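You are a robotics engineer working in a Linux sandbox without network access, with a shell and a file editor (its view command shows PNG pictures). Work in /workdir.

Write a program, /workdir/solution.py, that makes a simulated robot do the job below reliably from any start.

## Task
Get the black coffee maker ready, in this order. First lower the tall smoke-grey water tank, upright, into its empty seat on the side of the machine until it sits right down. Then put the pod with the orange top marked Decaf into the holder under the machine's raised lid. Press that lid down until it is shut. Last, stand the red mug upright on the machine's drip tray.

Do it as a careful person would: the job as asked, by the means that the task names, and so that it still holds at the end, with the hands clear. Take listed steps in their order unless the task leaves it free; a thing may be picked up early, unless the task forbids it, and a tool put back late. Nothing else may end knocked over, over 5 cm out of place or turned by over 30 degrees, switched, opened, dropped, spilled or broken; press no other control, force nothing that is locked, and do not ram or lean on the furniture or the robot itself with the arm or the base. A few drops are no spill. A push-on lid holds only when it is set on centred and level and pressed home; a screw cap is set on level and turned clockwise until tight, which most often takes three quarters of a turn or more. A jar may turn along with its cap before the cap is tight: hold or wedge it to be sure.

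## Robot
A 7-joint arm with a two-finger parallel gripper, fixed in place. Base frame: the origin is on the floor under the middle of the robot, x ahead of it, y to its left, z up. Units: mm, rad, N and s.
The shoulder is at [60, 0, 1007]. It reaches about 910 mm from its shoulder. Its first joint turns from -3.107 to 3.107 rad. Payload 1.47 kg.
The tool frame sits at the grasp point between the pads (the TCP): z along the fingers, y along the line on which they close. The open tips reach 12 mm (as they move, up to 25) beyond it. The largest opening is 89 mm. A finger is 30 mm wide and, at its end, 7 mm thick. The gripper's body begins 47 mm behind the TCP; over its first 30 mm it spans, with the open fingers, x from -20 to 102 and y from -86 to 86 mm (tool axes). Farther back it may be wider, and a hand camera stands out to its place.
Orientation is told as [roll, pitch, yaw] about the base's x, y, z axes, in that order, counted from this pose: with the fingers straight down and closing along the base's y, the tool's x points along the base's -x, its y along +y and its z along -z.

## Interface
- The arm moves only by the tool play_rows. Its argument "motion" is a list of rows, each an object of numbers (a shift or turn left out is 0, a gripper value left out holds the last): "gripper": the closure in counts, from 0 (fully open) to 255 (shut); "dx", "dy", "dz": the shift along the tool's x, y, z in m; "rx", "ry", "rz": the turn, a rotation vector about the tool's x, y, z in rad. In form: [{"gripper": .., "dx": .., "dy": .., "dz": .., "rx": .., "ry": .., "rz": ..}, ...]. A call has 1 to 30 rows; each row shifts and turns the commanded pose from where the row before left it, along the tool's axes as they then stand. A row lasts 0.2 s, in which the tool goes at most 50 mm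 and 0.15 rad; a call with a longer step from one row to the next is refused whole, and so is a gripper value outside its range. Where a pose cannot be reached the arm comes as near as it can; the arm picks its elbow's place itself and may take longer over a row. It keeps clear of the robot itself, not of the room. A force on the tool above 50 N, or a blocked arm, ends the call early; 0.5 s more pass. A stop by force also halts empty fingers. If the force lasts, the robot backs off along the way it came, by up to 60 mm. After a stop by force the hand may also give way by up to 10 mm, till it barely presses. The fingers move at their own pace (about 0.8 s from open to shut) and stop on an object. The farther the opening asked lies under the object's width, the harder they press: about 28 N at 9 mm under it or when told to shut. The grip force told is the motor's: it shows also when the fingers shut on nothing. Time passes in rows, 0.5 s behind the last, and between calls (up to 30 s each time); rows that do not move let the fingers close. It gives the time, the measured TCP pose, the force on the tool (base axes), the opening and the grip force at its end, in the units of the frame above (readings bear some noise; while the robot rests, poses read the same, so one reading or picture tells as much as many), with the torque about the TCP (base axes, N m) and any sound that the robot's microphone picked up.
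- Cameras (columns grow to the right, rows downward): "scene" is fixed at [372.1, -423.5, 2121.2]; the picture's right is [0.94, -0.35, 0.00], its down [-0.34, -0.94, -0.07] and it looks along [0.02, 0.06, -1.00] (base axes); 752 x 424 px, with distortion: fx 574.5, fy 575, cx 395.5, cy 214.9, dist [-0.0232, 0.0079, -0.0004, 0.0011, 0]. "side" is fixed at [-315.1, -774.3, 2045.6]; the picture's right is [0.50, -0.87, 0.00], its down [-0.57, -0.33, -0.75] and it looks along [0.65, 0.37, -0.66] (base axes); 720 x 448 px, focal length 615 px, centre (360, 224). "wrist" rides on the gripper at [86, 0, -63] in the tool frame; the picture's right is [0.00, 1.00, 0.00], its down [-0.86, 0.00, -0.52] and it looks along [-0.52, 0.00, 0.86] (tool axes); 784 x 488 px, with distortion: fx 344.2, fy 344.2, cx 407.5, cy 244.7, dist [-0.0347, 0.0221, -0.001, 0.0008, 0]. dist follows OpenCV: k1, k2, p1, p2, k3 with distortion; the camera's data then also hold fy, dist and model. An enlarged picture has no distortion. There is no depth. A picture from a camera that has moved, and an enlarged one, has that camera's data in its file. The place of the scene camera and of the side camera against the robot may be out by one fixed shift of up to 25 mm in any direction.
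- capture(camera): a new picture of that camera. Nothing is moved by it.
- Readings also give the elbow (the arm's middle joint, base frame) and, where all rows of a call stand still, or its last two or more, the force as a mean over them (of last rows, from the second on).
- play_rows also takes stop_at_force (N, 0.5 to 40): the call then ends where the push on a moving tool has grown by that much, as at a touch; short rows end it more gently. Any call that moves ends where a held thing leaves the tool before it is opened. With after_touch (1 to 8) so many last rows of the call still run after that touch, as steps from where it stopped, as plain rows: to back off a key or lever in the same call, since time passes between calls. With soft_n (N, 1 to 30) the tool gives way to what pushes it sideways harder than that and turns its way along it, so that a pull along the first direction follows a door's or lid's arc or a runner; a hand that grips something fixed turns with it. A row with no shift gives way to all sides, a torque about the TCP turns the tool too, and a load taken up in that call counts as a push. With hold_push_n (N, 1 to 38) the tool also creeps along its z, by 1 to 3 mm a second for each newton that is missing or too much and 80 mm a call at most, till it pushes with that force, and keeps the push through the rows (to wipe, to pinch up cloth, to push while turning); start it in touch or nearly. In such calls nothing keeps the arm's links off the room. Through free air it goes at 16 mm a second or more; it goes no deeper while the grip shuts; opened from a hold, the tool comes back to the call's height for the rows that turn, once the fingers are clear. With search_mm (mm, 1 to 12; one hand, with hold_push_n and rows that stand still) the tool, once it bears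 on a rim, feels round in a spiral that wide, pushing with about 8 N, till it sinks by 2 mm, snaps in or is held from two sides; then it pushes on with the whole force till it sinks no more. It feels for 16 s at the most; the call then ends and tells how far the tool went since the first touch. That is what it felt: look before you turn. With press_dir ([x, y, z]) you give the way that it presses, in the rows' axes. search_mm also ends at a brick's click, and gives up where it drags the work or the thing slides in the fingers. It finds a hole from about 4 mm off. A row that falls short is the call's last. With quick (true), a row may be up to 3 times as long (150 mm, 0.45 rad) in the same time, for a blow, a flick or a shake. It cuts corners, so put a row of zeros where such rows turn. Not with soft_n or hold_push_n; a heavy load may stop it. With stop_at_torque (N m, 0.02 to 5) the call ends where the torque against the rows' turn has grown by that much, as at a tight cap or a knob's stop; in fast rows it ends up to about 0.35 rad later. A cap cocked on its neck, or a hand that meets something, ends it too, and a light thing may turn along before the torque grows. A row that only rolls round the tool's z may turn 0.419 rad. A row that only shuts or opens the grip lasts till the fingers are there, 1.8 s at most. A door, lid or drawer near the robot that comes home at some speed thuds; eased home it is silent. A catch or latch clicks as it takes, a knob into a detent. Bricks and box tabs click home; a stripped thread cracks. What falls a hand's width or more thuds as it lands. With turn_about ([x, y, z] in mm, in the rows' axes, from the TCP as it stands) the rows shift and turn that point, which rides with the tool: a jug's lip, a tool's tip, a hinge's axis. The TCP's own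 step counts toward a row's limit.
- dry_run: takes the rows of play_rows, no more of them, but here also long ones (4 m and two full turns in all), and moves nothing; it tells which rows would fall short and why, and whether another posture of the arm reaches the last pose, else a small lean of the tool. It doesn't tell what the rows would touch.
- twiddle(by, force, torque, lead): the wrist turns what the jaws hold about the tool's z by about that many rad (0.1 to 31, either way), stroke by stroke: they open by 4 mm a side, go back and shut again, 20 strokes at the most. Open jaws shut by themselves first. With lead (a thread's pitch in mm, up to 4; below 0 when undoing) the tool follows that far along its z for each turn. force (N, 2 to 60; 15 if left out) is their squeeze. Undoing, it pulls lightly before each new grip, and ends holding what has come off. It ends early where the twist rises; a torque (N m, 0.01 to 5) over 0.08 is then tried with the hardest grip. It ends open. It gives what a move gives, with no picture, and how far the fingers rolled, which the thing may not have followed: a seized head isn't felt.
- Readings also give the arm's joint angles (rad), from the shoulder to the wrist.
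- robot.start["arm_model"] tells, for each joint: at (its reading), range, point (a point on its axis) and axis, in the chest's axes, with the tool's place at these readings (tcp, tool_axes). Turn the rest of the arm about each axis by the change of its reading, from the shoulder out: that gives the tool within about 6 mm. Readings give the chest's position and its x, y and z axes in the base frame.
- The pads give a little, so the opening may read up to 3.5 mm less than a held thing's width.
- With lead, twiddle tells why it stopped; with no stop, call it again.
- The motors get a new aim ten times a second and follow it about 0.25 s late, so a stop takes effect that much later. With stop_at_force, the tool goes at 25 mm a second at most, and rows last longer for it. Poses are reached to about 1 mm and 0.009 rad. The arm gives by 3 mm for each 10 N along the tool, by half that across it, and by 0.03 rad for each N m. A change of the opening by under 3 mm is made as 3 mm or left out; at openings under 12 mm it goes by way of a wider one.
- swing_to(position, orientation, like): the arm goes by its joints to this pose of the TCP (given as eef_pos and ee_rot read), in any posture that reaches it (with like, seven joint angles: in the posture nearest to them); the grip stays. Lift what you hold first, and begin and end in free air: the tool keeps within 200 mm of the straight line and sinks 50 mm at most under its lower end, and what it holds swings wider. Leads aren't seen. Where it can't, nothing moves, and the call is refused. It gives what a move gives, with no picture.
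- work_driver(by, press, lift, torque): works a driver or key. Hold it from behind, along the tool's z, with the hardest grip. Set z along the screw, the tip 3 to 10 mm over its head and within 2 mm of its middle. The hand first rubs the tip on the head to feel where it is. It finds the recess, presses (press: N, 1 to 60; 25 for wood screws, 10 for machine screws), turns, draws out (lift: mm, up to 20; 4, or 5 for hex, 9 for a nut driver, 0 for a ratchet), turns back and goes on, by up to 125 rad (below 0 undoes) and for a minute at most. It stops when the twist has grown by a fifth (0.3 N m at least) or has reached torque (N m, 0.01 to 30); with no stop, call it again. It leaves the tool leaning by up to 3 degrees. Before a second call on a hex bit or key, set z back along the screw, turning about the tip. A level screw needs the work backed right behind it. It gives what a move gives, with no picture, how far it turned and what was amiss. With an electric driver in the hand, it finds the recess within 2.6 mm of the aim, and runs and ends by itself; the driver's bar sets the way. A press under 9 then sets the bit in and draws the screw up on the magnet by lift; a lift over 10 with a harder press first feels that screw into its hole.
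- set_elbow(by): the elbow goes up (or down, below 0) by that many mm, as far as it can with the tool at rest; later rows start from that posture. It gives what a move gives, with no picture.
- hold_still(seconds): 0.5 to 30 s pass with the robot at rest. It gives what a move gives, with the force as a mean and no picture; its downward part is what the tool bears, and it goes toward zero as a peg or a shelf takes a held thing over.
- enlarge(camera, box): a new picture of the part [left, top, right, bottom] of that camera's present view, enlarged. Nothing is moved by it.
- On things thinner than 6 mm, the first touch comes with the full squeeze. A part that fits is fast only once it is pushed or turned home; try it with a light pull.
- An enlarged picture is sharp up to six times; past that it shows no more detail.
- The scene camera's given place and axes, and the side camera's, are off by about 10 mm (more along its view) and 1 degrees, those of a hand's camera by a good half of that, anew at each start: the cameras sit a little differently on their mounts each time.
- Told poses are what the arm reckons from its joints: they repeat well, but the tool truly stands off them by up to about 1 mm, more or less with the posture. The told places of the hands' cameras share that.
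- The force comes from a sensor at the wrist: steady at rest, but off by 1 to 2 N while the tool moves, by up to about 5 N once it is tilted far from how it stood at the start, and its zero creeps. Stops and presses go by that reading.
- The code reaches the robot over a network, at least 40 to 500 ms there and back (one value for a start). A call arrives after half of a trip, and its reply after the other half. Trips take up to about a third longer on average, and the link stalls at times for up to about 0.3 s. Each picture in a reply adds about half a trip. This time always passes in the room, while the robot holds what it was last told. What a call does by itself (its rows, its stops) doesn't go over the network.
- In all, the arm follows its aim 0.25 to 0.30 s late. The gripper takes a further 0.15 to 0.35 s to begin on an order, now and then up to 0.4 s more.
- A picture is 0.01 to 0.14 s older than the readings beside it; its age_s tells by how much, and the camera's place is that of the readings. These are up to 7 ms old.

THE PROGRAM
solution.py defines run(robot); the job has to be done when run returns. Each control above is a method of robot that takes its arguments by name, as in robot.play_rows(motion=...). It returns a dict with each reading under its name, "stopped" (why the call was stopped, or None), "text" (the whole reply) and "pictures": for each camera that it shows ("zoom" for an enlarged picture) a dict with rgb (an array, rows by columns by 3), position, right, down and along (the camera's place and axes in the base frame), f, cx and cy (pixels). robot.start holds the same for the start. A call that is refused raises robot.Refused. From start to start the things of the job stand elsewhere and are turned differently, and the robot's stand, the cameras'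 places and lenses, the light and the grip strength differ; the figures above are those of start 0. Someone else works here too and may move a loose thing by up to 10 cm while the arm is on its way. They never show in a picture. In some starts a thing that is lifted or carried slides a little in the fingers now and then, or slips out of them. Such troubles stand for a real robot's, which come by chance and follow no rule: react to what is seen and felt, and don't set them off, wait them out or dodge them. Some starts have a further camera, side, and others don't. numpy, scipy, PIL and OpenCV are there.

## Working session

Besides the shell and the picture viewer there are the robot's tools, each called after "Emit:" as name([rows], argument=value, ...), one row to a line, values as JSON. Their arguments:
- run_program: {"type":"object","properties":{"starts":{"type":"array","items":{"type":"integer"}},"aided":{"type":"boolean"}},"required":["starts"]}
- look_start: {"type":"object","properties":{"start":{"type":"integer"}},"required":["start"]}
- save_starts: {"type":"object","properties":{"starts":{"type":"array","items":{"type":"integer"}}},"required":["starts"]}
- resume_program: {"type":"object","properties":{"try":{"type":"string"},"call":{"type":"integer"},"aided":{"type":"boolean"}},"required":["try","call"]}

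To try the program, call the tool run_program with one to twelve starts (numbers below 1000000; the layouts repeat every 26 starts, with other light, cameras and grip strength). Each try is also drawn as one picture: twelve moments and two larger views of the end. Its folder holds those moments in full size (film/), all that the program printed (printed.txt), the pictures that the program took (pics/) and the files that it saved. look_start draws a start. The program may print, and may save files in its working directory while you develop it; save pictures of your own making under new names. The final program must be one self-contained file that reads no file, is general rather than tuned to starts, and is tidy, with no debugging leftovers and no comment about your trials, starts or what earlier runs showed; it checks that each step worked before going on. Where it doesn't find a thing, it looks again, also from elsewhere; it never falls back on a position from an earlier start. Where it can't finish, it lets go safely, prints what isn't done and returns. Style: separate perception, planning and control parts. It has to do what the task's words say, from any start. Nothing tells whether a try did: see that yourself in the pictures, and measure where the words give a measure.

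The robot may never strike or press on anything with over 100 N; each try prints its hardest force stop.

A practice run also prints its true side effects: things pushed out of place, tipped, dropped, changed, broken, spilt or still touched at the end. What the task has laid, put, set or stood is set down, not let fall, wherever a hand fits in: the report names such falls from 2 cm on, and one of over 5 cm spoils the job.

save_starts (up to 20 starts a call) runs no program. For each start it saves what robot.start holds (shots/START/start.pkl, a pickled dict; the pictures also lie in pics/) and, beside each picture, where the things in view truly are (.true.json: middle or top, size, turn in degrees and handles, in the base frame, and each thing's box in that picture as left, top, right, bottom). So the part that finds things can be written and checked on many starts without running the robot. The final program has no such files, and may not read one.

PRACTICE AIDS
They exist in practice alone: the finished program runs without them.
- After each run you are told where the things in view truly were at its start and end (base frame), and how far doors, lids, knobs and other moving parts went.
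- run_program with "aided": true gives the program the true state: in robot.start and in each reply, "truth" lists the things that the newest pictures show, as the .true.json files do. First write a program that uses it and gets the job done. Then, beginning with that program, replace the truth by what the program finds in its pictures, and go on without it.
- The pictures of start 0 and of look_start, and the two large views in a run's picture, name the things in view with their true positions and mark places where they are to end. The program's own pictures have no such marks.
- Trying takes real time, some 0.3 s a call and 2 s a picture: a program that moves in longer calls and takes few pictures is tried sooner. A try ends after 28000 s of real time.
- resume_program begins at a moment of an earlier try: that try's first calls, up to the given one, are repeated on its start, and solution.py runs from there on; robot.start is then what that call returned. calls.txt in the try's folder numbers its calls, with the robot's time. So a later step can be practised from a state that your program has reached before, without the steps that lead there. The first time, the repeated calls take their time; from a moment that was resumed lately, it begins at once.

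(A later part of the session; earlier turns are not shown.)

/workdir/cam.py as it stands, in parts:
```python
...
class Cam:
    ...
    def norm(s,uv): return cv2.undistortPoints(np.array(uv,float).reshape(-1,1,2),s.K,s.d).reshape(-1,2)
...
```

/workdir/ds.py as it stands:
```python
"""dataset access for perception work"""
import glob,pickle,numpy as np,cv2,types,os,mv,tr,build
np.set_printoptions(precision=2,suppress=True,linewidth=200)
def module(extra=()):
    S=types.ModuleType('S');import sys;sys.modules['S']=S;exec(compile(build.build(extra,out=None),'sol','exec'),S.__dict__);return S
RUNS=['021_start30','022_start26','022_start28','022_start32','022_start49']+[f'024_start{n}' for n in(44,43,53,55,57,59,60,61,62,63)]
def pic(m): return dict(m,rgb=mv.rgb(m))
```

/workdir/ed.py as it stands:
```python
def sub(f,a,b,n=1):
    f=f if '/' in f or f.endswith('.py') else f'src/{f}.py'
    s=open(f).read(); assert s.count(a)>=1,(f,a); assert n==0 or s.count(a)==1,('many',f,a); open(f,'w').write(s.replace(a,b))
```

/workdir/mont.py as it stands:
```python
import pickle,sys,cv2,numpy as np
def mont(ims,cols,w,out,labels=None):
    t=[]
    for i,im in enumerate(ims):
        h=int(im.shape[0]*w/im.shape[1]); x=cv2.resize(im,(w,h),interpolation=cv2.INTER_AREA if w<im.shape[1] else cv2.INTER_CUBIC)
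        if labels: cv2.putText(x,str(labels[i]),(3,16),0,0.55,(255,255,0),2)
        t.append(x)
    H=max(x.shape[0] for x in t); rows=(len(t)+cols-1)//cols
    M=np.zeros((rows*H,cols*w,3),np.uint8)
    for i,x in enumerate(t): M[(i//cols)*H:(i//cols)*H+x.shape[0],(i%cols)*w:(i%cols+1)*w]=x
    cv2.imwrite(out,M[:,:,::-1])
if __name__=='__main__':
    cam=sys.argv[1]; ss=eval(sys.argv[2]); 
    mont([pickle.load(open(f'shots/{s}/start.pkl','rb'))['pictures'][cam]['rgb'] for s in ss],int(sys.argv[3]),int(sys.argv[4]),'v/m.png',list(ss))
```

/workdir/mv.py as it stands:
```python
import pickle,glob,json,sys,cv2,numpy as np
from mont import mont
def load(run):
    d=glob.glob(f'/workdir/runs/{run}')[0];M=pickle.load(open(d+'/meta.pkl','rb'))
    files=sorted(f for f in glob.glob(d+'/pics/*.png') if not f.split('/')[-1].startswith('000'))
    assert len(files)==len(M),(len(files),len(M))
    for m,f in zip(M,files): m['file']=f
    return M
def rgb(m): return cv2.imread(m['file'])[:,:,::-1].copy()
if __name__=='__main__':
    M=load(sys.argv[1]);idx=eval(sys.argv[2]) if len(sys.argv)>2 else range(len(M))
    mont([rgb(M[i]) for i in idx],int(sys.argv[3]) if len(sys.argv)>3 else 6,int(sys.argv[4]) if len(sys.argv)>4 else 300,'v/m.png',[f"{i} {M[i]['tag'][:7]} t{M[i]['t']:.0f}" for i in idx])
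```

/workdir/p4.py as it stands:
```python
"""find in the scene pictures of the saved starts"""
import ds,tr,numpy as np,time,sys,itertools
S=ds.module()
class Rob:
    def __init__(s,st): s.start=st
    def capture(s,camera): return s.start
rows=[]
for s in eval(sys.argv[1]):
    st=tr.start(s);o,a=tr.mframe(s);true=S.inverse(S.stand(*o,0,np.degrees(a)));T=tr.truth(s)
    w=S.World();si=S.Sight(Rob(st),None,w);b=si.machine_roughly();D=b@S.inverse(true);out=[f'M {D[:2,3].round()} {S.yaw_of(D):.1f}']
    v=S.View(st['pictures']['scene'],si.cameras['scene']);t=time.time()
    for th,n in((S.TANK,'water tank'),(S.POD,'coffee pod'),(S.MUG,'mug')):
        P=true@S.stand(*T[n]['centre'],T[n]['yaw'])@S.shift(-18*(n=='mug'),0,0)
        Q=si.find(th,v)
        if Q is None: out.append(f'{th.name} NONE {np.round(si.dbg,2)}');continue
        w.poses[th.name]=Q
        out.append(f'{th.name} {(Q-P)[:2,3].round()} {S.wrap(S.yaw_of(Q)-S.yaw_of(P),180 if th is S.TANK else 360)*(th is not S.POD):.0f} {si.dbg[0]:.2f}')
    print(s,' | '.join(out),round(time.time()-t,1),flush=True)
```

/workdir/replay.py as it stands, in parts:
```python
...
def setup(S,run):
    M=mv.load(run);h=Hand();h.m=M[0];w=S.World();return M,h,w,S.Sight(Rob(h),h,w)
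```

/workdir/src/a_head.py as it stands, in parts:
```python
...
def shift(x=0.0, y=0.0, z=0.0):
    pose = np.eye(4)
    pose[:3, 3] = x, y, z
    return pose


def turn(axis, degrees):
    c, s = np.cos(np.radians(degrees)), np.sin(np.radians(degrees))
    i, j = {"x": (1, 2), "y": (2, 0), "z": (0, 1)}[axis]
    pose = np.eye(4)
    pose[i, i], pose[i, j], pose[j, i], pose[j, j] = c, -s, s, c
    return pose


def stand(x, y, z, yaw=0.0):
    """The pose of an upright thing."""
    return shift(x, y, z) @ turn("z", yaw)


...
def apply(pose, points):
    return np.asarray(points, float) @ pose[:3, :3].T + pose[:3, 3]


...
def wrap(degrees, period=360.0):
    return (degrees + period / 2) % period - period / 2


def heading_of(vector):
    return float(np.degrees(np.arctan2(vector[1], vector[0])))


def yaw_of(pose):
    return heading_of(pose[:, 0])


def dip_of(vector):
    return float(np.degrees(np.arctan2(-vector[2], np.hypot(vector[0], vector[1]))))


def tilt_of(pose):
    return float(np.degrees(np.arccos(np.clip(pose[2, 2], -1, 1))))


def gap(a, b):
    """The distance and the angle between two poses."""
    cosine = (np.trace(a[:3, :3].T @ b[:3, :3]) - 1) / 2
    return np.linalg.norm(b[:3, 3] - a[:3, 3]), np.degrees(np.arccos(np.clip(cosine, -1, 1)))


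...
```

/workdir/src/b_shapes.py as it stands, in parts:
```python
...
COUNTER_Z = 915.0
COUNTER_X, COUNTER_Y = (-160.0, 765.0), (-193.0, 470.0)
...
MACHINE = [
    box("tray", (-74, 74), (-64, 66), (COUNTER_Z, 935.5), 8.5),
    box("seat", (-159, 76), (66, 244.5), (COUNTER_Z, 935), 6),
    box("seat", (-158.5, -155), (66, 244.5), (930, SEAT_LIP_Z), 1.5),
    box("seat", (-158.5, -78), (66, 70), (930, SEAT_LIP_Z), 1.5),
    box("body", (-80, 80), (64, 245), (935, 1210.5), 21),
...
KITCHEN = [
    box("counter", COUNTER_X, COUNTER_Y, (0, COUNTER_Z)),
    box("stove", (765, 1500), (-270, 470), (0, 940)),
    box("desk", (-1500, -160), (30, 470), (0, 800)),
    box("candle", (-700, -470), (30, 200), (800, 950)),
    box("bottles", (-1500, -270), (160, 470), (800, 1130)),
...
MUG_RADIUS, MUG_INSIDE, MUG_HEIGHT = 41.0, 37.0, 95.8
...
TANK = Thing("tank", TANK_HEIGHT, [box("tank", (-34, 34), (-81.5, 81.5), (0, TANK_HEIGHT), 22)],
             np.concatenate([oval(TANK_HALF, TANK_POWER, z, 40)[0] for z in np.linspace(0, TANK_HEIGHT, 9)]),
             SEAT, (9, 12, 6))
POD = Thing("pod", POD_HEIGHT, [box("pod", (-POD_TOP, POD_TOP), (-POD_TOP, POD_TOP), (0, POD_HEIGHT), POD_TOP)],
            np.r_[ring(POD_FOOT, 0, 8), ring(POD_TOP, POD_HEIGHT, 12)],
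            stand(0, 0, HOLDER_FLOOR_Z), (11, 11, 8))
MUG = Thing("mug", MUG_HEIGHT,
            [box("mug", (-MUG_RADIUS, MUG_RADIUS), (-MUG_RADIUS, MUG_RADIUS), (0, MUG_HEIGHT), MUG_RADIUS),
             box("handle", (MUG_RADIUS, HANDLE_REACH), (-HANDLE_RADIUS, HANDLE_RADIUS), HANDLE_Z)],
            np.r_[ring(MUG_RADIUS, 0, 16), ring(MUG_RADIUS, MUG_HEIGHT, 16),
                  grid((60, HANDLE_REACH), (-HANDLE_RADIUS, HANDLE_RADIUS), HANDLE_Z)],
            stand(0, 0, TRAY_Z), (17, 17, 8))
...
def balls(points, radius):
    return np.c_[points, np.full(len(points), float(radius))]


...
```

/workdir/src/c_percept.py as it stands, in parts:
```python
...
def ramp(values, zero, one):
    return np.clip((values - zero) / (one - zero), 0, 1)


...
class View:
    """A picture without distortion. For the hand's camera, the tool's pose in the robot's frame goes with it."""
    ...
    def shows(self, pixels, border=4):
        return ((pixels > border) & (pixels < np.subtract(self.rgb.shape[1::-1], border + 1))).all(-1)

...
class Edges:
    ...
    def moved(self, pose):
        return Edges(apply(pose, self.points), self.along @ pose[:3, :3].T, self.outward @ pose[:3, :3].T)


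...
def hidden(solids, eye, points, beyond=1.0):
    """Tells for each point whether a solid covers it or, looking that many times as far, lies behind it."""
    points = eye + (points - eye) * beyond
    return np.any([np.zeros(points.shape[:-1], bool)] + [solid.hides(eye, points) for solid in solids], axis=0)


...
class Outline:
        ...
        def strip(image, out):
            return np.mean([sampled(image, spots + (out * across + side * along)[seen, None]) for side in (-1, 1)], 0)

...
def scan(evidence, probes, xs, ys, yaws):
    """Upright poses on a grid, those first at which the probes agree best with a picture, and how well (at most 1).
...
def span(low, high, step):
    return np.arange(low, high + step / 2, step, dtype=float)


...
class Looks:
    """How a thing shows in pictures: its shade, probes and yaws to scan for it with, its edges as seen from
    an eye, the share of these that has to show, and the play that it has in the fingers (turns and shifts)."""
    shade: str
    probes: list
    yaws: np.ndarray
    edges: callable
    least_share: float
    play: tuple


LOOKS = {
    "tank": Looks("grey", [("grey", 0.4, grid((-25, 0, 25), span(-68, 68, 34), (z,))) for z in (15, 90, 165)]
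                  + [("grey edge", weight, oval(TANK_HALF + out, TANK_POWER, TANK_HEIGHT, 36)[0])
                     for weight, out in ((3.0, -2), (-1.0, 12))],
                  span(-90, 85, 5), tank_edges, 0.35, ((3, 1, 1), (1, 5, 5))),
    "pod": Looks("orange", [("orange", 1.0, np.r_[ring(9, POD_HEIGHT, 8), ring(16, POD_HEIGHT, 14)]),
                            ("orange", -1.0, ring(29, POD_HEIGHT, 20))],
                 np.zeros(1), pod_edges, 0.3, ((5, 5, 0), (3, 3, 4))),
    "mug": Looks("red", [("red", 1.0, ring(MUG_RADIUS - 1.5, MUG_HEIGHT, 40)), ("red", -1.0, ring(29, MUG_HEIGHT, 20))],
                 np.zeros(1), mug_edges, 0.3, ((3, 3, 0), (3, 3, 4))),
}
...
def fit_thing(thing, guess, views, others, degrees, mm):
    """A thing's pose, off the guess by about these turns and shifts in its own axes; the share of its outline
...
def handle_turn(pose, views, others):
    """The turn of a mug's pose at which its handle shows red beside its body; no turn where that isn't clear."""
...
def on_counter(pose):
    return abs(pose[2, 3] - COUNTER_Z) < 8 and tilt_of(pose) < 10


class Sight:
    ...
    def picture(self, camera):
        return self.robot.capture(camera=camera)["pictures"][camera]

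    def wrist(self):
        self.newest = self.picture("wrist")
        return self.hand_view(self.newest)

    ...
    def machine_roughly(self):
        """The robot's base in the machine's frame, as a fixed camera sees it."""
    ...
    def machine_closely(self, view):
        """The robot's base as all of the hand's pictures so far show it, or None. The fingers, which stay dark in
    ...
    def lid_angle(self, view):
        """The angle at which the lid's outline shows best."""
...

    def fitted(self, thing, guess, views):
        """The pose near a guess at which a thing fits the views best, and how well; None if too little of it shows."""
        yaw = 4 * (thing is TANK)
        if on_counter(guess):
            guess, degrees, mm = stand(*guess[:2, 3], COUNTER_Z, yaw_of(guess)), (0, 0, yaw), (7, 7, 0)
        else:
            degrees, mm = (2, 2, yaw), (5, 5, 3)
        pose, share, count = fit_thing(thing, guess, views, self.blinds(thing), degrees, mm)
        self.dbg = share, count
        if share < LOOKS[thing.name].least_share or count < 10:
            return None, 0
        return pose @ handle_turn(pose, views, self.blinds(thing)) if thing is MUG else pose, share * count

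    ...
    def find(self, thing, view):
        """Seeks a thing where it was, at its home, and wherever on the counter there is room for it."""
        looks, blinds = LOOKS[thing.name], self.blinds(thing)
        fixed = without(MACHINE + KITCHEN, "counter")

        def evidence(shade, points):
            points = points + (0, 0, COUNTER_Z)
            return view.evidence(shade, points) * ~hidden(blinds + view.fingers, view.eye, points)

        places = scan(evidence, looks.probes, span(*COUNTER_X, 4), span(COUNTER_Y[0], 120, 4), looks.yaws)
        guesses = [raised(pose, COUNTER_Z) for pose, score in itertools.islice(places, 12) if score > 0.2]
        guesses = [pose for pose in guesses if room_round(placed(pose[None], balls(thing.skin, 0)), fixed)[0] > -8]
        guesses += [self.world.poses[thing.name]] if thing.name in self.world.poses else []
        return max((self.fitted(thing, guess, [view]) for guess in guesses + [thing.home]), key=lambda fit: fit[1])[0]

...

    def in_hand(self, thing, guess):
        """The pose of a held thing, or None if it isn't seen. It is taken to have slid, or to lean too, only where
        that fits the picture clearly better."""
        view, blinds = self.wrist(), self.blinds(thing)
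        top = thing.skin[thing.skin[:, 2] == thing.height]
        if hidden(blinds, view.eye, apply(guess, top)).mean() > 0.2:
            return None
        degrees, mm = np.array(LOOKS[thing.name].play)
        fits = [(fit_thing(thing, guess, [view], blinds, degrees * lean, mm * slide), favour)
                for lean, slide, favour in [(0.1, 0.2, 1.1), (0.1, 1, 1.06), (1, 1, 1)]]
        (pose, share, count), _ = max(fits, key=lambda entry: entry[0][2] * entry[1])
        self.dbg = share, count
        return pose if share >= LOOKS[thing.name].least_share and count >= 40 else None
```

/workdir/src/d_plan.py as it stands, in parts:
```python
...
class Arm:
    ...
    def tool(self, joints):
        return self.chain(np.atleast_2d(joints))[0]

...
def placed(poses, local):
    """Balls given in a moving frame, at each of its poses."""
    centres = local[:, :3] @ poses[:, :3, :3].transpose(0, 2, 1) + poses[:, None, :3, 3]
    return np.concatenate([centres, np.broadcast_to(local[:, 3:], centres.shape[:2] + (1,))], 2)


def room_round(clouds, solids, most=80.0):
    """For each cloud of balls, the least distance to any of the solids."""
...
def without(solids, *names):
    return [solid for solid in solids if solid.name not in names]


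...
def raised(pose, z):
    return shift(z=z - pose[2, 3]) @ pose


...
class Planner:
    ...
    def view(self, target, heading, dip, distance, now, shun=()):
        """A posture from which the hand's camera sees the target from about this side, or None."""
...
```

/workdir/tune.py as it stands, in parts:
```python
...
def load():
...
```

```bash
cd /workdir && python3 - <<'E'
from ed import sub
sub('c_percept',"        return peak * ramp(step, 8, 40) * strip(shade, -2) * (1 - 0.7 * strip(shade, 2.5)), slopes[seen]",
"""        contrast = ramp(step / (30 + strip(self.view.rgb, 0).mean(2)), 0.04, 0.2)
        return peak * contrast * strip(shade, -2) * (1 - 0.7 * strip(shade, 2.5)), slopes[seen]""")
sub('c_percept',"ramp(chroma, 34, 20)","ramp(chroma, 48, 28)")
E
cat p2.py; export OMP_NUM_THREADS=1; (python3 p4.py "range(40)" > /tmp/a.txt 2>&1 & python3 p2.py > /tmp/b.txt 2>&1; wait); cut -d'|' -f2- /tmp/a.txt | paste - - ; cat /tmp/b.txt
```

```text
import ds,replay,numpy as np,time,sys,pickle
S=ds.module();HE=pickle.load(open('tune.pkl','rb'))[1]
for run in ds.RUNS:
    M,h,w,si=replay.setup(S,run);t=time.time();true=M[0]['true'];err=lambda b:f'{(b@S.inverse(true))[:2,3].round(1)} {S.yaw_of(b@S.inverse(true)):.2f}'
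    b=si.machine_roughly();print(run,'rough',err(b),f'lid {w.lid:.0f}',end=' | ')
    for m in M[1:]:
        if m['tag']!='look_at': break
        h.m=m;b=si.machine_closely(si.wrist());print(None if b is None else err(b),np.round(si.dbg,2),end=' | ')
    e=si.cameras['wrist'].error-HE.get(run,0);print(f'lid {w.lid:.1f}',np.degrees(e[:3]),e[3:].round(1),round(time.time()-t))
 tank [-2. -5.] -0 0.15 | pod [ 5. -9.] 0 0.00 | mug [ 3. -7.] 1 0.00 0.8	 tank [ 0. -0.] -1 0.17 | pod [-0. -0.] -0 0.00 | mug [ 0. -0.] -3 0.00 0.7
 tank [ 1. -1.] 1 0.47 | pod [0. 0.] -0 0.00 | mug [-0.  1.] -1 0.00 0.9	 tank [-3. -2.] -1 0.30 | pod [ 5. -3.] 0 0.00 | mug [ 4. -1.] 1 0.00 1.1
 tank [-1. -1.] -1 0.26 | pod [-1. -4.] 0 0.00 | mug [ 5. -3.] -178 0.00 1.2	 tank [-2. -6.] -1 0.15 | pod [ 1. -6.] 0 0.00 | mug [ 3. -9.] 1 0.00 0.9
 tank [-1. -2.] -2 0.23 | pod [ 1. -4.] 0 0.00 | mug [ 2. -3.] -3 0.00 0.8	 tank [-1. -3.] -0 0.37 | pod [ 1. -2.] 0 0.00 | mug [ 1. -2.] -3 0.00 1.2
 tank [-2. -3.] -1 0.18 | pod [-1. -5.] 0 0.00 | mug [ 0. -5.] 2 0.00 1.0	 tank [-0. -2.] 1 0.09 | pod [-0. -1.] 0 0.00 | mug [-0.  1.] 2 0.00 0.8
 tank [-0.  0.] 1 0.08 | pod [ 6. -2.] -0 0.00 | mug [16.  1.] -1 0.00 0.7	 tank [-1. -3.] -0 0.36 | pod [ 2. -3.] -0 0.00 | mug [ 2. -1.] 2 0.00 0.8
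 tank [-0. -2.] 0 0.34 | pod [ 2. -0.] 0 0.00 | mug [3. 0.] -4 0.00 0.8	 tank [ 0. -4.] 0 0.21 | pod [ 4. -0.] -0 0.00 | mug [3. 2.] -1 0.00 0.7
 tank [-1. -3.] 0 0.16 | pod [-0. -1.] 0 0.00 | mug [ 1. -1.] 1 0.00 0.7	 tank [-1. -3.] -1 0.05 | pod [ 3. -6.] -0 0.00 | mug [ 2. -3.] 1 0.00 0.7
 tank [-1. -5.] 0 0.30 | pod [ 3. -6.] -0 0.00 | mug [ 6. -4.] 3 0.00 0.8	 tank [-1. -3.] 0 0.32 | pod [ 2. -3.] 0 0.00 | mug [ 1. -3.] 0 0.00 0.8
 tank [-3. -3.] -0 0.10 | pod [ 7. -7.] -0 0.00 | mug [ 5. -2.] -3 0.00 0.7	 tank [ 0. -0.] 3 0.16 | pod [10. -1.] 0 0.00 | mug [18. -1.] 2 0.00 0.7
 tank [-1. -5.] 1 0.14 | pod [ 2. -4.] -0 0.00 | mug [ 4. -3.] 2 0.00 0.7	 tank [ 1. -1.] 3 0.21 | pod [-1. -3.] 0 0.00 | mug [ 1. -3.] 0 0.00 0.9
 tank [ 1. -3.] 0 0.19 | pod [ 1. -0.] -0 0.00 | mug [-0.  2.] -3 0.00 0.7	 tank [-2. -4.] 0 0.35 | pod [ 5. -4.] 0 0.00 | mug [ 5. -5.] 1 0.00 0.8
 tank [-0. -2.] 2 0.10 | pod [ 0. -1.] -0 0.00 | mug NONE [0. 0.] 0.7	 tank [-1. -3.] 0 0.32 | pod [ 1. -3.] -0 0.00 | mug [ 1. -2.] 3 0.00 0.7
 tank [ 0. -3.] -0 0.34 | pod [0. 1.] 0 0.00 | mug [ 1. -0.] 1 0.00 0.8	 tank [0. 0.] -1 0.13 | pod [-1.  0.] -0 0.00 | mug [-1.  1.] -3 0.00 0.7
 tank [-0. -3.] -2 0.18 | pod [-1. -4.] -0 0.00 | mug [ 2. -4.] -1 0.00 0.7	 tank [-8.  3.] -2 0.19 | pod [  9. -10.] 0 0.00 | mug [ 7. -3.] 1 0.00 0.7
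 tank [-1. -4.] -0 0.24 | pod [ 2. -3.] 0 0.00 | mug [ 7. -2.] 0 0.00 0.7	 tank [-1. -4.] -1 0.21 | pod [ 0. -4.] 0 0.00 | mug [ 1. -6.] -3 0.00 0.7
 tank [-2. -4.] -1 0.36 | pod [ 3. -4.] 0 0.00 | mug [ 4. -5.] -3 0.00 0.7	 tank [-2. -3.] -0 0.26 | pod [-0. -5.] 0 0.00 | mug [ 2. -6.] -3 0.00 0.8
 tank [-0. -4.] 0 0.32 | pod [ 1. -2.] 0 0.00 | mug [ 3. -1.] 2 0.00 0.8	 tank [-0. -4.] 0 0.29 | pod [ 1. -3.] 0 0.00 | mug [ 2. -1.] 2 0.00 0.7
 tank [ 1. -4.] -0 0.28 | pod [ 2. -1.] -0 0.00 | mug [ 3. -3.] 1 0.00 0.7	 tank [-6.  2.] -1 0.39 | pod [13. -9.] -0 0.00 | mug [15. -3.] 2 0.00 0.8
 tank [-3. -2.] -1 0.05 | pod [ 1. -3.] 0 0.00 | mug [ 1. -3.] -2 0.00 0.7	 tank [-2. -6.] -2 0.19 | pod [  3. -12.] -0 0.00 | mug [ 4. -9.] 1 0.00 0.7
021_start30 rough [-18.7  -6.5] -0.18 lid 60 | [ 0.7 -0.9] 0.01 0.85 | [ 0.1 -1.4] -0.07 0.81 | [ 1.4 -0.4] 0.14 0.75 | [ 0.8 -0.5] -0.05 0.74 | lid 60.7 [-0.04 -0.18 -0.11] [ 0.6 -0.5  0.6] 2
022_start26 rough [-2.8 -3.5] -0.84 lid 60 | [ 1.8 -3.3] -0.15 0.84 | [ 0.8 -0.2] -0.08 0.77 | [-0.7 -0.5] -0.08 0.73 | [-0.2 -0.2] 0.04 0.72 | lid 61.1 [ 0.05 -0.14 -0.04] [ 1.1  0.4 -0.2] 2
022_start28 rough [-12.8  -4. ] 0.30 lid 60 | [-0.1 -1. ] -0.15 0.83 | [-0.1  0.1] -0.68 0.83 | [0.8 0.1] 0.13 0.75 | [-0.   0.4] 0.17 0.78 | lid 61.8 [0.   0.06 0.1 ] [-0.3  0.2  0.5] 2
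022_start32 rough [-33.8 -13. ] 0.26 lid 60 | [ 0.1 -0.9] 0.01 0.8 | [ 0.9 -0.1] -0.09 0.75 | [1.2 0.2] 0.24 0.69 | [0.4 0.2] 0.14 0.67 | lid 61.8 [ 0.05 -0.1   0.1 ] [0.3 0.5 0.5] 2
022_start49 rough [  9.3 -20.2] -1.15 lid 60 | [ 0.1 -0.7] -0.35 0.8 | [-0.2  0.4] -0.41 0.78 | [-0.5 -1. ] 0.19 0.74 | [-0.9 -0. ] 0.17 0.74 | lid 61.2 [0.02 0.09 0.09] [ 0.3  0.  -0.1] 2
024_start44 rough [ -2. -23.] 0.67 lid 60 | [ 1.2 -0.4] -0.25 0.79 | [ 1.  -0.3] -0.11 0.74 | [ 1.7 -0.7] 0.07 0.7 | [ 0.7 -0.4] -0.12 0.67 | lid 60.3 [-0.05 -0.12 -0.05] [ 0.1 -0.1  0.5] 2
024_start43 rough [-6.5 -8. ] -2.27 lid 60 | [ 0.9 -4. ] -0.47 0.78 | [ 0.4 -0.3] -0.11 0.69 | [ 0.4 -0.9] 0.02 0.67 | [ 0.3 -0.6] 0.18 0.63 | lid 61.6 [ 0.1  -0.05 -0.13] [0.1 0.4 0.5] 2
024_start53 rough [-2.1  3.9] 0.28 lid 60 | [-0.2 -1.5] 0.10 0.81 | [ 0.6 -0.8] 0.47 0.73 | [-0.1 -2.1] -0.33 0.71 | [-0.4 -1.7] -0.47 0.69 | lid 60.7 [ 0.09  0.09 -0.13] [-0.5 -0.1 -0.3] 2
024_start55 rough [-14.1   1.2] -0.85 lid 60 | [-0.1 -0.5] -0.07 0.78 | [ 0.4 -0.1] -0.44 0.81 | [ 0.3 -0.2] -0.07 0.77 | [0.4 0. ] -0.22 0.76 | lid 61.4 [-0.   -0.05 -0.11] [-0.1  0.4  0.3] 2
024_start57 rough [11.7 -6.9] -0.11 lid 60 | [ 0.3 -1.3] -0.11 0.8 | [ 0.9 -1.1] -0.32 0.81 | [-1.7 -0.2] 0.05 0.73 | [-1.2 -0.4] 0.16 0.73 | lid 60.3 [0.07 0.17 0.08] [-0.2 -0.2 -0.4] 2
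024_start59 rough [ -7.5 -20.4] -0.85 lid 60 | [-1.4  9.4] 0.06 0.52 | [0.2 1.4] 0.16 0.6 | [-0.7  0.6] -0.00 0.6 | [-0.6  0.5] 0.16 0.62 | lid 60.9 [0.14 0.06 0.09] [-0.   1.6 -0.7] 2
024_start60 rough [-16.6   3.6] -0.26 lid 60 | [-0.1 -1. ] -0.20 0.8 | [ 1.9 -0.2] 0.26 0.72 | [ 1.8 -1.2] -0.04 0.68 | [ 0.9 -0.4] -0.12 0.68 | lid 61.6 [ 0.16 -0.12 -0.04] [-0.2  0.3 -0.6] 2
024_start61 rough [ -3.1 -22.9] -0.83 lid 60 | [ 0.2 -0.6] -0.22 0.83 | [1.1 1.1] 0.08 0.76 | [-0.2  0.7] 0.15 0.73 | [-0.2  0.5] 0.06 0.73 | lid 61.1 [ 0.02  0.03 -0.05] [-0.   0.5  0.5] 2
024_start62 rough [11.   2.2] 0.03 lid 60 | [ 1.1 -0.9] -0.16 0.83 | [ 0.1 -1.8] 0.30 0.74 | [-1.9 -2.4] -0.01 0.7 | [-1.8 -2.3] -0.01 0.69 | lid 60.0 [0.17 0.28 0.05] [-0.3  0.   0.2] 2
024_start63 rough [-0.2 -5.7] -0.11 lid 60 | [ 0.5 -1.3] -0.05 0.78 | [0.5 0.1] -0.13 0.72 | [-0.3 -0. ] 0.05 0.7 | [-0.1  0. ] 0.09 0.7 | lid 61.4 [-0.01 -0.    0.04] [ 0.1 -0.2 -0.1] 2
```

```bash
cd /workdir && sed -i 's/        return max((self.fitted(thing, guess, \[view\]) for guess in guesses + \[thing.home\]), key=lambda fit: fit\[1\])\[0\]/        self.dbg2 = [(*self.fitted(thing, guess, [view]), self.dbg) for guess in guesses + [thing.home]]\n        return max(self.dbg2, key=lambda fit: fit[1])[0]/' src/c_percept.py && cat > p8.py <<'E'
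"""find: true and false shares, in scene and wrist pictures of whole runs"""
import ds,replay,numpy as np,time,sys,pickle,collections
S=ds.module();HE=pickle.load(open('tune.pkl','rb'))[1];R=collections.defaultdict(list);rng=np.random.default_rng(0)
for run in ds.RUNS:
    M,h,w,si=replay.setup(S,run);si.machine_roughly();cam=si.cameras['wrist'];h.base=cam.base=M[0]['true'];cam.error=HE[run]
    for i,m in enumerate(M):
        if m['tag']!=sys.argv[1] or rng.random()>float(sys.argv[2]): continue
        h.m=m;T=m['T'];w.lid=T['lid'];v=si.wrist() if m['cam']=='wrist' else S.View(si.picture('scene'),si.cameras['scene'])
        for th in(S.TANK,S.POD,S.MUG):
            w.poses={k:T[k] for k in('tank','pod','mug') if k!=th.name};P=T[th.name]
            si.find(th,v);good=[(sc,*d) for Q,sc,d in si.dbg2 if Q is not None and np.linalg.norm((Q-P)[:3,3])<22];bad=[(sc,*d,*Q[:3,3]) for Q,sc,d in si.dbg2 if Q is not None and np.linalg.norm((Q-P)[:3,3])>=22]
            g=max(good) if good else (0,0,0);b=max(bad) if bad else (0,0,0);R[th.name].append((g[1],b[1],g[0],b[0],P[2,3]<920))
            if b[0]>g[0] and b[1]>(.5 if th is S.TANK else 0): print(run,i,th.name,'true',P[:3,3].round(),np.round(g,2),'false',np.round(b,2))
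for n,X in R.items():
    X=np.array(X)
    for c in(1,0):
        Y=X[X[:,4]==c]
        if len(Y): print(n,'counter' if c else 'home',len(Y),'missed',(Y[:,0]==0).sum(),'true share',np.percentile(Y[Y[:,0]>0,0],[0,10,50]) if Y[:,0].any() else '','false share',np.percentile(Y[:,1],[50,90,100]))
E
export OMP_NUM_THREADS=1; (python3 p8.py above 1 > /tmp/a.txt 2>&1 & python3 p8.py look_at 1 > /tmp/b.txt 2>&1; wait); cat /tmp/a.txt /tmp/b.txt
```

```text
tank counter 34 missed 0 true share [0.44 0.71 0.85] false share [0.46 0.56 0.63]
tank home 42 missed 0 true share [0.42 0.54 0.69] false share [0.38 0.53 0.57]
pod counter 55 missed 5 true share [0.88 0.92 0.96] false share [0.   0.23 0.53]
pod home 21 missed 21 true share  false share [0. 0. 0.]
mug counter 76 missed 3 true share [0.32 0.41 0.7 ] false share [0.   0.   0.34]
022_start26 2 pod true [ 327. -105.  914.] [0 0 0] false [  3.56   0.32  11.   -26.87 -30.84 915.  ]
024_start44 2 pod true [ 283. -140.  914.] [0 0 0] false [  5.94   0.42  14.   -27.19 -30.71 915.  ]
tank counter 60 missed 0 true share [0.42 0.65 0.75] false share [0.36 0.43 0.51]
pod counter 60 missed 7 true share [0.85 0.95 1.  ] false share [0.   0.41 0.55]
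mug counter 60 missed 14 true share [0.35 0.51 0.65] false share [0.   0.   0.54]
```

```bash
cd /workdir && python3 - <<'E'
from ed import sub
s=open('src/c_percept.py').read()
i=s.index('    def fitted(self');j=s.index('    def in_hand(self')
s=s[:i]+'''    def fitted(self, thing, guess, views, least_share):
        """The pose near a guess at which a thing fits the views best, and how well; None if too little of it shows."""
        yaw = 4 * (thing is TANK)
        if on_counter(guess):
            guess, degrees, mm = stand(*guess[:2, 3], COUNTER_Z, yaw_of(guess)), (0, 0, yaw), (7, 7, 0)
        else:
            degrees, mm = (1.5, 1.5, yaw), (4, 4, 3)
        pose, share, count = fit_thing(thing, guess, views, self.blinds(thing), degrees, mm)
        self.dbg = share, count
        if share < least_share or count < 10:
            return None, 0
        return pose @ handle_turn(pose, views, self.blinds(thing)) if thing is MUG else pose, share * count

    def measure(self, thing, guess, views):
        return self.fitted(thing, guess, views, LOOKS[thing.name].shares[0])[0]

    def find(self, thing, views):
        """Seeks a thing at its home, and wherever on the counter there is room for it."""
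        looks, blinds = LOOKS[thing.name], self.blinds(thing)
        fixed = without(MACHINE + KITCHEN, "counter")
        fits = []
        for view in views:
            def evidence(shade, points):
                points = points + (0, 0, COUNTER_Z)
                return view.evidence(shade, points) * ~hidden(blinds + view.fingers, view.eye, points)

            places = scan(evidence, looks.probes, span(*COUNTER_X, 4), span(COUNTER_Y[0], 120, 4), looks.yaws)
            guesses = [raised(pose, COUNTER_Z) for pose, score in itertools.islice(places, 12) if score > 0.2
                       and room_round(placed(raised(pose, COUNTER_Z + 10)[None], balls(thing.skin, 0)), fixed)[0] > -8]
            fits += [self.fitted(thing, guess, [view], looks.shares[1]) for guess in guesses + [thing.home]]
        return max(fits, key=lambda entry: entry[1])[0]

    def update_from_above(self, things):
        """Takes from the ceiling camera the places of those things that were unknown or have been moved."""
        view = self.above()
        for thing in things:
            pose, known = self.find(thing, [view]), self.world.poses.get(thing.name)
            if pose is not None and on_counter(pose) and (known is None or gap(known, pose)[0] > 25):
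                self.world.poses[thing.name] = pose

    def update_from_survey(self):
        """Measures the things in all the pictures that were taken of the machine."""
        for thing in (TANK, POD, MUG):
            known = self.world.poses.get(thing.name)
            pose = None if known is None else self.measure(thing, known, self.surveyed)
            if pose is None:
                pose = self.find(thing, self.surveyed)
            if pose is not None:
                self.world.poses[thing.name] = pose

'''+s[j:]
open('src/c_percept.py','w').write(s)
sub('c_percept','''    def wrist(self):
''','''    def above(self):
        return View(self.picture("scene"), self.cameras["scene"])

    def wrist(self):
''')
sub('c_percept','LOOKS[thing.name].least_share','LOOKS[thing.name].shares[0]')
sub('c_percept','    least_share: float\n','    shares: tuple\n')
sub('c_percept','''an eye, the share of these that has to show, and the play that it has in the fingers (turns and shifts)."""''','''an eye, the shares of these that have to show where it is expected and elsewhere, and the play that it
    has in the fingers (turns and shifts)."""''')
sub('c_percept','tank_edges, 0.35,','tank_edges, (0.35, 0.55),')
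sub('c_percept','pod_edges, 0.3,','pod_edges, (0.4, 0.6),')
sub('c_percept','mug_edges, 0.3,','mug_edges, (0.3, 0.36),')
E
cat > p9.py <<'E'
"""whole-run replay with the real calibration: survey, check_place, set_down, lid"""
import ds,replay,numpy as np,time,sys,pickle,collections
S=ds.module();R=collections.defaultdict(list);rng=np.random.default_rng(0);TH=dict(tank=S.TANK,pod=S.POD,mug=S.MUG)
def err(Q,P,th):
    if Q is None: return (np.nan,)*4
    return np.hypot(*(Q-P)[:2,3]),(Q-P)[2,3],abs(S.wrap(S.yaw_of(Q)-S.yaw_of(P),180 if th is S.TANK else 360))*(th is not S.POD),S.tilt_of(Q)
for run in ds.RUNS[int(sys.argv[1])::2]:
    M,h,w,si=replay.setup(S,run);si.machine_roughly();si.update_from_above(TH.values());done=False
    for i,m in enumerate(M[1:],1):
        h.m=m;T=m['T']
        if m['tag']=='look_at' and not done: h.base=si.machine_closely(si.wrist());continue
        if not done:
            done=True;si.update_from_survey()
            for n,th in TH.items(): R['survey '+n].append((*err(w.poses.get(n),M[0]['T'][n],th),1))
        w.poses={k:T[k] for k in TH};w.lid=T['lid']
        if m['tag']=='shut_lid': print(run,'lid',T['lid'],si.lid_angle(si.wrist()))
        if m['tag'] in('check_place','set_down'):
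            n='tank' if T['tank'][1,3]<100 or m['tag']=='set_down' and abs(m['w']-36)<5 else 'pod' if abs(m['w']-68)<5 else 'mug';th=TH[n];P=T[n]
            if P[2,3]<900 or T[n+'_tilt']>1: continue
            Q=si.measure(th,P@S.stand(*rng.normal(0,3,2),0,rng.normal(0,3)),[si.wrist()]);e=(*err(Q,P,th),si.dbg[0]);R[m['tag']+' '+n].append(e)
            if not(e[0]<4 and abs(e[1])<3 and e[2]<6): print(run,i,m['tag'],n,np.round(e,2))
for n,X in sorted(R.items()):
    X=np.abs(X);print(n,len(X),'none',np.isnan(X[:,0]).sum(),'xy z yaw tilt: median',np.nanmedian(X[:,:4],0).round(1),'max',np.nanmax(X[:,:4],0).round(1),'share min',X[:,4].min().round(2))
E
export OMP_NUM_THREADS=1; (python3 p9.py 0 > /tmp/a.txt 2>&1 & python3 p9.py 1 > /tmp/b.txt 2>&1; wait); cat /tmp/a.txt /tmp/b.txt
```

```text
021_start30 lid -0.0 0.0
021_start30 30 check_place mug [  1.91   0.   123.65   0.     0.83]
021_start30 31 check_place mug [  1.94   0.   125.46   0.     0.71]
021_start30 34 set_down tank [nan nan nan nan  1.]
021_start30 36 check_place mug [  1.36   0.   149.88   0.     0.85]
022_start28 25 set_down pod [ 1.   -3.83  0.    1.1   0.98]
022_start28 lid -0.0 2.5
022_start28 36 check_place mug [  1.56   0.   149.86   0.     0.85]
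022_start49 15 set_down tank [7.48 0.51 0.06 1.65 0.84]
022_start49 lid -0.0 0.0
024_start55 lid -0.0 0.0
024_start59 lid -0.0 0.0
024_start59 35 check_place mug [0.79 0.   8.9  0.   0.77]
024_start59 42 set_down mug [  0.97   0.51 165.56   0.37   0.85]
024_start61 16 set_down tank [ 6.39 -0.19  0.12  1.39  0.87]
024_start61 lid -0.0 0.0
024_start61 30 check_place mug [  0.67   0.   150.53   0.     0.85]
024_start61 39 set_down mug [ 2.07 -0.74 13.2   0.34  0.95]
024_start63 lid -0.0 0.0
024_start63 39 check_place mug [  1.09   0.   147.63   0.     0.83]
024_start63 48 set_down mug [ 0.35  0.59 12.22  0.4   0.95]
check_place mug 70 none 0 xy z yaw tilt: median [0.9 0.  1.1 0. ] max [  1.9   0.  150.5   0. ] share min 0.48
check_place pod 36 none 0 xy z yaw tilt: median [0.7 0.5 0.  0. ] max [2.  0.5 0.  0. ] share min 0.92
check_place tank 36 none 0 xy z yaw tilt: median [0.6 0.  0.2 0. ] max [2.1 0.  0.9 0. ] share min 0.74
set_down mug 16 none 0 xy z yaw tilt: median [1.  0.  1.7 0. ] max [  2.1   0.7 165.6   0.5] share min 0.84
set_down pod 8 none 0 xy z yaw tilt: median [1.1 0.6 0.  0.8] max [1.9 3.8 0.  1.1] share min 0.95
set_down tank 9 none 1 xy z yaw tilt: median [1.1 0.8 0.2 0.3] max [7.5 1.2 0.6 1.6] share min 0.83
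survey mug 8 none 0 xy z yaw tilt: median [1.4 0.  2.5 0. ] max [2.5 0.  7.  0. ] share min 1.0
survey pod 8 none 0 xy z yaw tilt: median [0.4 0.5 0.  0. ] max [1.6 0.5 0.  0. ] share min 1.0
survey tank 8 none 0 xy z yaw tilt: median [0.5 0.  0.1 0. ] max [0.9 0.  0.8 0. ] share min 1.0
022_start26 lid -0.0 0.0
022_start26 28 check_place mug [  1.78   0.   146.48   0.     0.84]
022_start26 29 check_place mug [  2.52   0.   143.07   0.     0.81]
022_start26 30 check_place mug [  2.64   0.   140.35   0.     0.69]
022_start26 31 check_place mug [  2.65   0.   138.54   0.     0.6 ]
022_start32 42 set_down pod [ 1.05 -3.35  0.    1.09  0.93]
022_start32 lid -0.0 0.0
022_start32 53 set_down mug [  1.36   0.36 166.26   0.61   0.9 ]
024_start44 lid -0.0 0.0
024_start53 lid -0.0 0.0
024_start53 31 check_place mug [4.39 0.   2.36 0.   0.84]
024_start53 39 set_down mug [  0.72  -0.   163.95   0.91   0.97]
024_start57 lid -0.0 1.25
024_start60 lid -0.0 0.0
024_start60 30 check_place mug [  0.73   0.   147.09   0.     0.82]
024_start62 16 set_down tank [5.5  1.57 0.76 0.99 0.86]
024_start62 lid -0.0 0.0
check_place mug 32 none 0 xy z yaw tilt: median [1.6 0.  1.8 0. ] max [  4.4   0.  147.1   0. ] share min 0.56
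check_place pod 28 none 0 xy z yaw tilt: median [1.4 0.5 0.  0. ] max [2.2 0.5 0.  0. ] share min 0.93
check_place tank 40 none 0 xy z yaw tilt: median [1.3 0.  0.2 0. ] max [2.3 0.  0.6 0. ] share min 0.72
set_down mug 8 none 0 xy z yaw tilt: median [1.5 0.3 1.5 0.7] max [  2.4   1.2 166.3   0.9] share min 0.85
set_down pod 7 none 0 xy z yaw tilt: median [1.1 1.7 0.  0.9] max [2.  3.4 0.  1.1] share min 0.93
set_down tank 9 none 0 xy z yaw tilt: median [1.2 0.4 0.3 0.1] max [5.5 1.8 0.8 1. ] share min 0.8
survey mug 7 none 0 xy z yaw tilt: median [1.1 0.  1.  0. ] max [1.7 0.  5.  0. ] share min 1.0
survey pod 7 none 0 xy z yaw tilt: median [0.7 0.5 0.  0. ] max [1.7 0.5 0.  0. ] share min 1.0
survey tank 7 none 0 xy z yaw tilt: median [0.9 0.  0.2 0. ] max [1.7 0.  0.4 0. ] share min 1.0
```

```bash
cd /workdir && cat runs/024_start43/printed.txt | cut -c1-220 | head -30; python3 - <<'E'
import mv,numpy as np,ds
S=ds.module()
M=mv.load('024_start43')
for i,m in enumerate(M[17:28],17):
    t=m['true']@m['tool'];print(i,m['tag'],m['t'],m['w'],t[:3,3].round(1),round(S.dip_of(t[:,2])),m['T']['pod'][:3,3].round(1),m['T']['pod_tilt'])
E
grep -n "" runs/024_start43/calls.txt | sed -n 95,112p | cut -c1-200; grep -h "in hand" runs/02[1-4]*/printed.txt | cut -c1-120
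```

```text
  swing off [0.66, -0.99, -0.86, 1.77, 0.12, 1.35, -0.79] [0.25, -0.62, -0.87, 1.74, 0.59, 1.5, -1.14] None
tank:wall c14 h-8 d40 [ -36.8 -135.8  915. ]
  swing off [0.38, -1.29, -0.64, 2.19, -0.15, 1.17, -0.34] [-0.24, -0.9, -0.53, 2.17, 0.5, 1.28, -0.87] None
  t59.5 in hand tank off by [-0.2 -1.2 -3.4] 1 w 3.2 at [-122.3 -150.6  929. ]
  t68.8 in hand tank off by [-1.6  0.1 -5.4] 0 w 3.2 at [-121.6  155.6  964. ]
pod:*top c5 h41 d65 [292.7  -2.8 914.5]
pod:top c8 h90 d15 [  90.5 -140.   914.5]
  t 151.8 STOP stopped in row 3: the held thing left the tool; the commanded pose is now the measured one thud [  -0.3  -93.2 1212.6] 25.2 [-0.3  0.3  0.2]
The move was cut short (stopped in row 3: the held thing left the tool; the commanded pose is now the measured one); taking the pod up again.
  tilt pod 82
pod:*brim c5 h14 d65 [ 322.1 -147.1  915. ]
  tilt pod 82
pod:*brim c3 h60 d45 [ 240.4 -134.4  915. ]
  tilt pod 82
pod:*brim c3 h61 d45 [ 170.2 -134.8  915. ]
  tilt pod 82
pod:*brim c2 h60 d45 [ 241.1 -135.1  915. ]
  tilt pod 82
pod:*brim c3 h60 d45 [ 170.4 -135.1  915. ]
Stopped: the pod didn't get to its place in 7 tries. Not done: the pod is not in the holder; the lid is not shut; the mug is not on the drip tray.
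17 in_hand 76.2 3.2 [-151.4  146.7 1189.5] 40 [292.7  -2.8 914.5] 0
18 set_down 82.8 36.0 [-151.3   56.8 1289.7] 40 [292.7  -2.8 914.5] 0
19 above 82.8 36.0 [-151.3   56.8 1289.7] 40 [292.7  -2.8 914.5] 0
20 check_place 97.9 68.0 [ 250.9  -38.5 1096.2] 65 [292.7  -2.8 914.5] 0
21 check_place 99.6 68.0 [ 269.6  -22.4 1041.6] 65 [292.7  -2.8 914.5] 0
22 check_place 102.7 68.0 [285. -10. 996.] 65 [292.7  -2.8 914.5] 0
23 check_place 106.2 68.0 [289.1  -6.2 967. ] 65 [292.7  -2.8 914.5] 0
24 in_hand 110.1 45.6 [288.9  -6.  979.8] 65 [292.7  -2.8 927.5] 0
25 in_hand 114.4 45.6 [  88.2 -144.6  979.2] 65 [  90.5 -140.   927.5] 0
26 in_hand 118.7 44.8 [  87.8 -144.5  967.3] 65 [  90.5 -140.   915.5] 0
27 set_down 124.8 68.0 [  62.6 -186.6 1097.2] 65 [  90.5 -140.   914.5] 0
95:95 114.5 s capture
96:96 115.3 s play_rows
97:97 116.1 s play_rows
98:98 116.9 s play_rows
99:99 118.7 s play_rows
100:100 118.8 s capture
101:101 120.2 s play_rows
102:102 121.4 s play_rows
103:103 123.0 s play_rows
104:104 124.8 s play_rows
105:105 124.8 s capture
106:106 124.9 s capture
107:107 127.5 s play_rows
108:108 129.3 s swing_to
109:109 131.0 s swing_to
110:110 131.8 s play_rows
111:111 132.6 s play_rows
112:112 132.6 s capture
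  t77.1 in hand tank off by [-3.4  1.5  0.5] 0 w 3.1 at [-124.  -74.  925.]
  t46.9 in hand tank off by [-0.2 -0.7 -5.5] 0 w 3.2 at [-120.2  155.6  956. ]
  t59.6 in hand tank off by [-0.3 -3.3 -1.1] 0 w 3.1 at [ -88.4 -150.6  924. ]
  t99.1 in hand tank off by [-0.5  0.7  2.3] 1 w 3.1 at [-118.8  -84.9  924. ]
  t100.1 in hand tank off by [-1.7 -0.5 -2.5] 1 w 3.1 at [-120.9  -84.1  926. ]
  t131.3 in hand tank off by [ -0.4  -0.6 -12.4] 0 w 3.1 at [-122.3  -29.   949. ]
  t135.1 in hand tank off by [ -3.2 -12.8  -4.9] 1 w 3.1 at [-123.   144.2  955. ]
  t114.4 in hand tank off by [  0.1 -16.9  -1.5] 1 w 3.1 at [-120. -125.  970.]
  t117.2 in hand tank off by [ -0.1 -37.2   3.9] 1 w 3.1 at [-127.  -61.  977.]
  t59.5 in hand tank off by [-0.2 -1.2 -3.4] 1 w 3.2 at [-122.3 -150.6  929. ]
  t68.8 in hand tank off by [-1.6  0.1 -5.4] 0 w 3.2 at [-121.6  155.6  964. ]
  t125.5 in hand tank off by [1.5 2.5 0.1] 1 w 3.1 at [-114.  -85.  932.]
  t67.8 in hand tank off by [-0.4 -1.7 -5.5] 0 w 3.2 at [-122.3  -74.2  926. ]
  t40.2 in hand tank off by [-2.4 -1.1 -1.2] 1 w 3.2 at [-122.  -76.  931.]
  t166.8 in hand mug off by [-1.8 -2.2 -3.2] 3 w 81.3 at [ 169.  -138.4  919. ]
  t171.8 in hand mug off by [-1.8 -2.1 -0.2] 7 w 80.5 at [ 168.9 -137.2  916. ]
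  t201.2 in hand mug off by [-1.1  1.   0.3] 2 w 79.1 at [  -0.2 -124.3  942. ]
  t60.7 in hand tank off by [-3.3 -0.1 -1.3] 0 w 3.1 at [-124.  -74.  931.]
  t48.5 in hand tank off by [ 1.2 -0.1 -5. ] 0 w 3.1 at [-121.  156.  965.]
  t42.5 in hand tank off by [ 0.3  0.1 -5.9] 0 w 3.1 at [-122.  157.  963.]
  t156.1 in hand mug off by [ 0.2 -1.6  0.1] 4 w 79.6 at [   0.2 -138.6  925. ]
  t157.9 in hand mug off by [ 0.2 -1.   0.6] 5 w 79.6 at [   0.4 -125.8  943. ]
  t160.5 in hand mug off by [-0.4  0.9 -0.3] 4 w 79.6 at [ -0.8  -9.6 941. ]
  t163.6 in hand mug off by [-0.1  0.6 -0.4] 4 w 79.6 at [  0.2 -11.6 935. ]
```

```bash
cd /workdir && python3 - <<'E'
from ed import sub
sub('c_percept','> MUG_RADIUS + 2','> MUG_RADIUS + 5')
sub('c_percept','scores + 0.05 * np.exp(-np.abs(turns) / 30)','scores + 0.12 * np.exp(-(turns / 25) ** 2)')
sub('b_shapes','''        return bool((np.abs(pose[:3, 3] - self.home[:3, 3]) < self.leeway).all() and tilt_of(pose) < 15)''',
'''        top = (0, 0, self.height)
        return bool((np.abs(apply(pose, top) - apply(self.home, top)) < self.leeway).all() and tilt_of(pose) < 15)''')
sub('b_shapes','SEAT, (9, 12, 6))','SEAT, (8, 10, 6))')
E
cat > p10.py <<'E'
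"""mug handle: kept when right, corrected when wrong"""
import ds,replay,numpy as np,time,sys,pickle,collections
S=ds.module();HE=pickle.load(open('tune.pkl','rb'))[1];rng=np.random.default_rng(0);R=[]
for run in ds.RUNS:
    M,h,w,si=replay.setup(S,run);cam=si.cameras['wrist'];h.base=cam.base=M[0]['true'];cam.error=HE[run];last=None
    for i,m in enumerate(M):
        h.m=m;T=m['T'];P=T['mug'];w.poses={k:T[k] for k in('tank','pod','mug')};w.lid=T['lid'];d=np.linalg.norm(P[:3,3]-h.tool[:3,3])
        if m['tag'] not in('check_place','set_down') or T['lid']>5 or d>230: continue
        v=si.wrist();Q=P@S.shift(*rng.normal(0,1.2,2));e=[S.wrap(a+S.yaw_of(S.handle_turn(Q@S.turn('z',a),[v],si.blinds(S.MUG)))) for a in(0,10,90,180)]
        rel=S.wrap(S.yaw_of(P)-S.heading_of(P[:3,3]-v.eye));R.append(e)
        if abs(e[0])>6 or (max(np.abs(e))>30 and d>150): print(run,i,m['tag'],round(d),'rel',round(rel),np.round(e))
R=np.abs(R);print(len(R),(R>6).mean(0),(R>30).mean(0))
E
OMP_NUM_THREADS=1 python3 p10.py
```

```text
021_start30 28 check_place 208 rel 161 [   0.    0.  168. -180.]
021_start30 29 check_place 170 rel 163 [   0.    0.  156. -180.]
021_start30 31 check_place 99 rel 170 [  24.   24.  134. -180.]
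021_start30 34 set_down 210 rel 162 [   0.    0.    0. -180.]
021_start30 37 check_place 183 rel 180 [   0.    2.    0. -180.]
022_start26 29 check_place 182 rel -180 [  -2.    0.  134. -180.]
022_start26 31 check_place 101 rel -180 [ 140.  138.  122. -180.]
022_start28 37 check_place 183 rel -180 [   0.    0.    0. -180.]
022_start32 45 check_place 191 rel 30 [  0.  10.   8. -60.]
022_start32 53 set_down 192 rel 30 [170. 170. 170. 170.]
022_start49 45 check_place 183 rel 180 [   4.    4.  138. -180.]
024_start44 41 check_place 190 rel -46 [ 2. 10. 88. 80.]
024_start44 50 set_down 190 rel -46 [ 2. 10. 88.  4.]
024_start53 30 check_place 191 rel 30 [  0.  10.   8. -62.]
024_start53 39 set_down 192 rel 31 [  0.  10. 166. 168.]
024_start57 30 check_place 192 rel -15 [ 0. 10. 58. 40.]
024_start57 37 set_down 189 rel -8 [ 0. 10. 50. 32.]
024_start57 39 check_place 192 rel -29 [ 0. 10. 76. 62.]
024_start57 48 set_down 190 rel -31 [   0.   10.   78. -166.]
024_start59 30 check_place 191 rel 30 [  0.  10.   8. -62.]
024_start59 31 check_place 217 rel 24 [  0.  10.  14. 168.]
024_start59 33 check_place 191 rel 30 [  0.  10.   8. -62.]
024_start59 42 set_down 192 rel 30 [170. 170. 170. 170.]
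024_start60 31 check_place 184 rel -179 [   0.    0.  134. -180.]
024_start61 31 check_place 184 rel 180 [   0.    0.  138. -180.]
024_start62 30 check_place 192 rel -46 [ 2. 10. 88. 78.]
024_start62 39 set_down 192 rel -41 [ 0. 10. 84. 72.]
024_start63 40 check_place 182 rel -179 [   0.    0.  132. -180.]
88 [0.05 0.48 0.62 0.7 ] [0.03 0.03 0.5  0.7 ]
```

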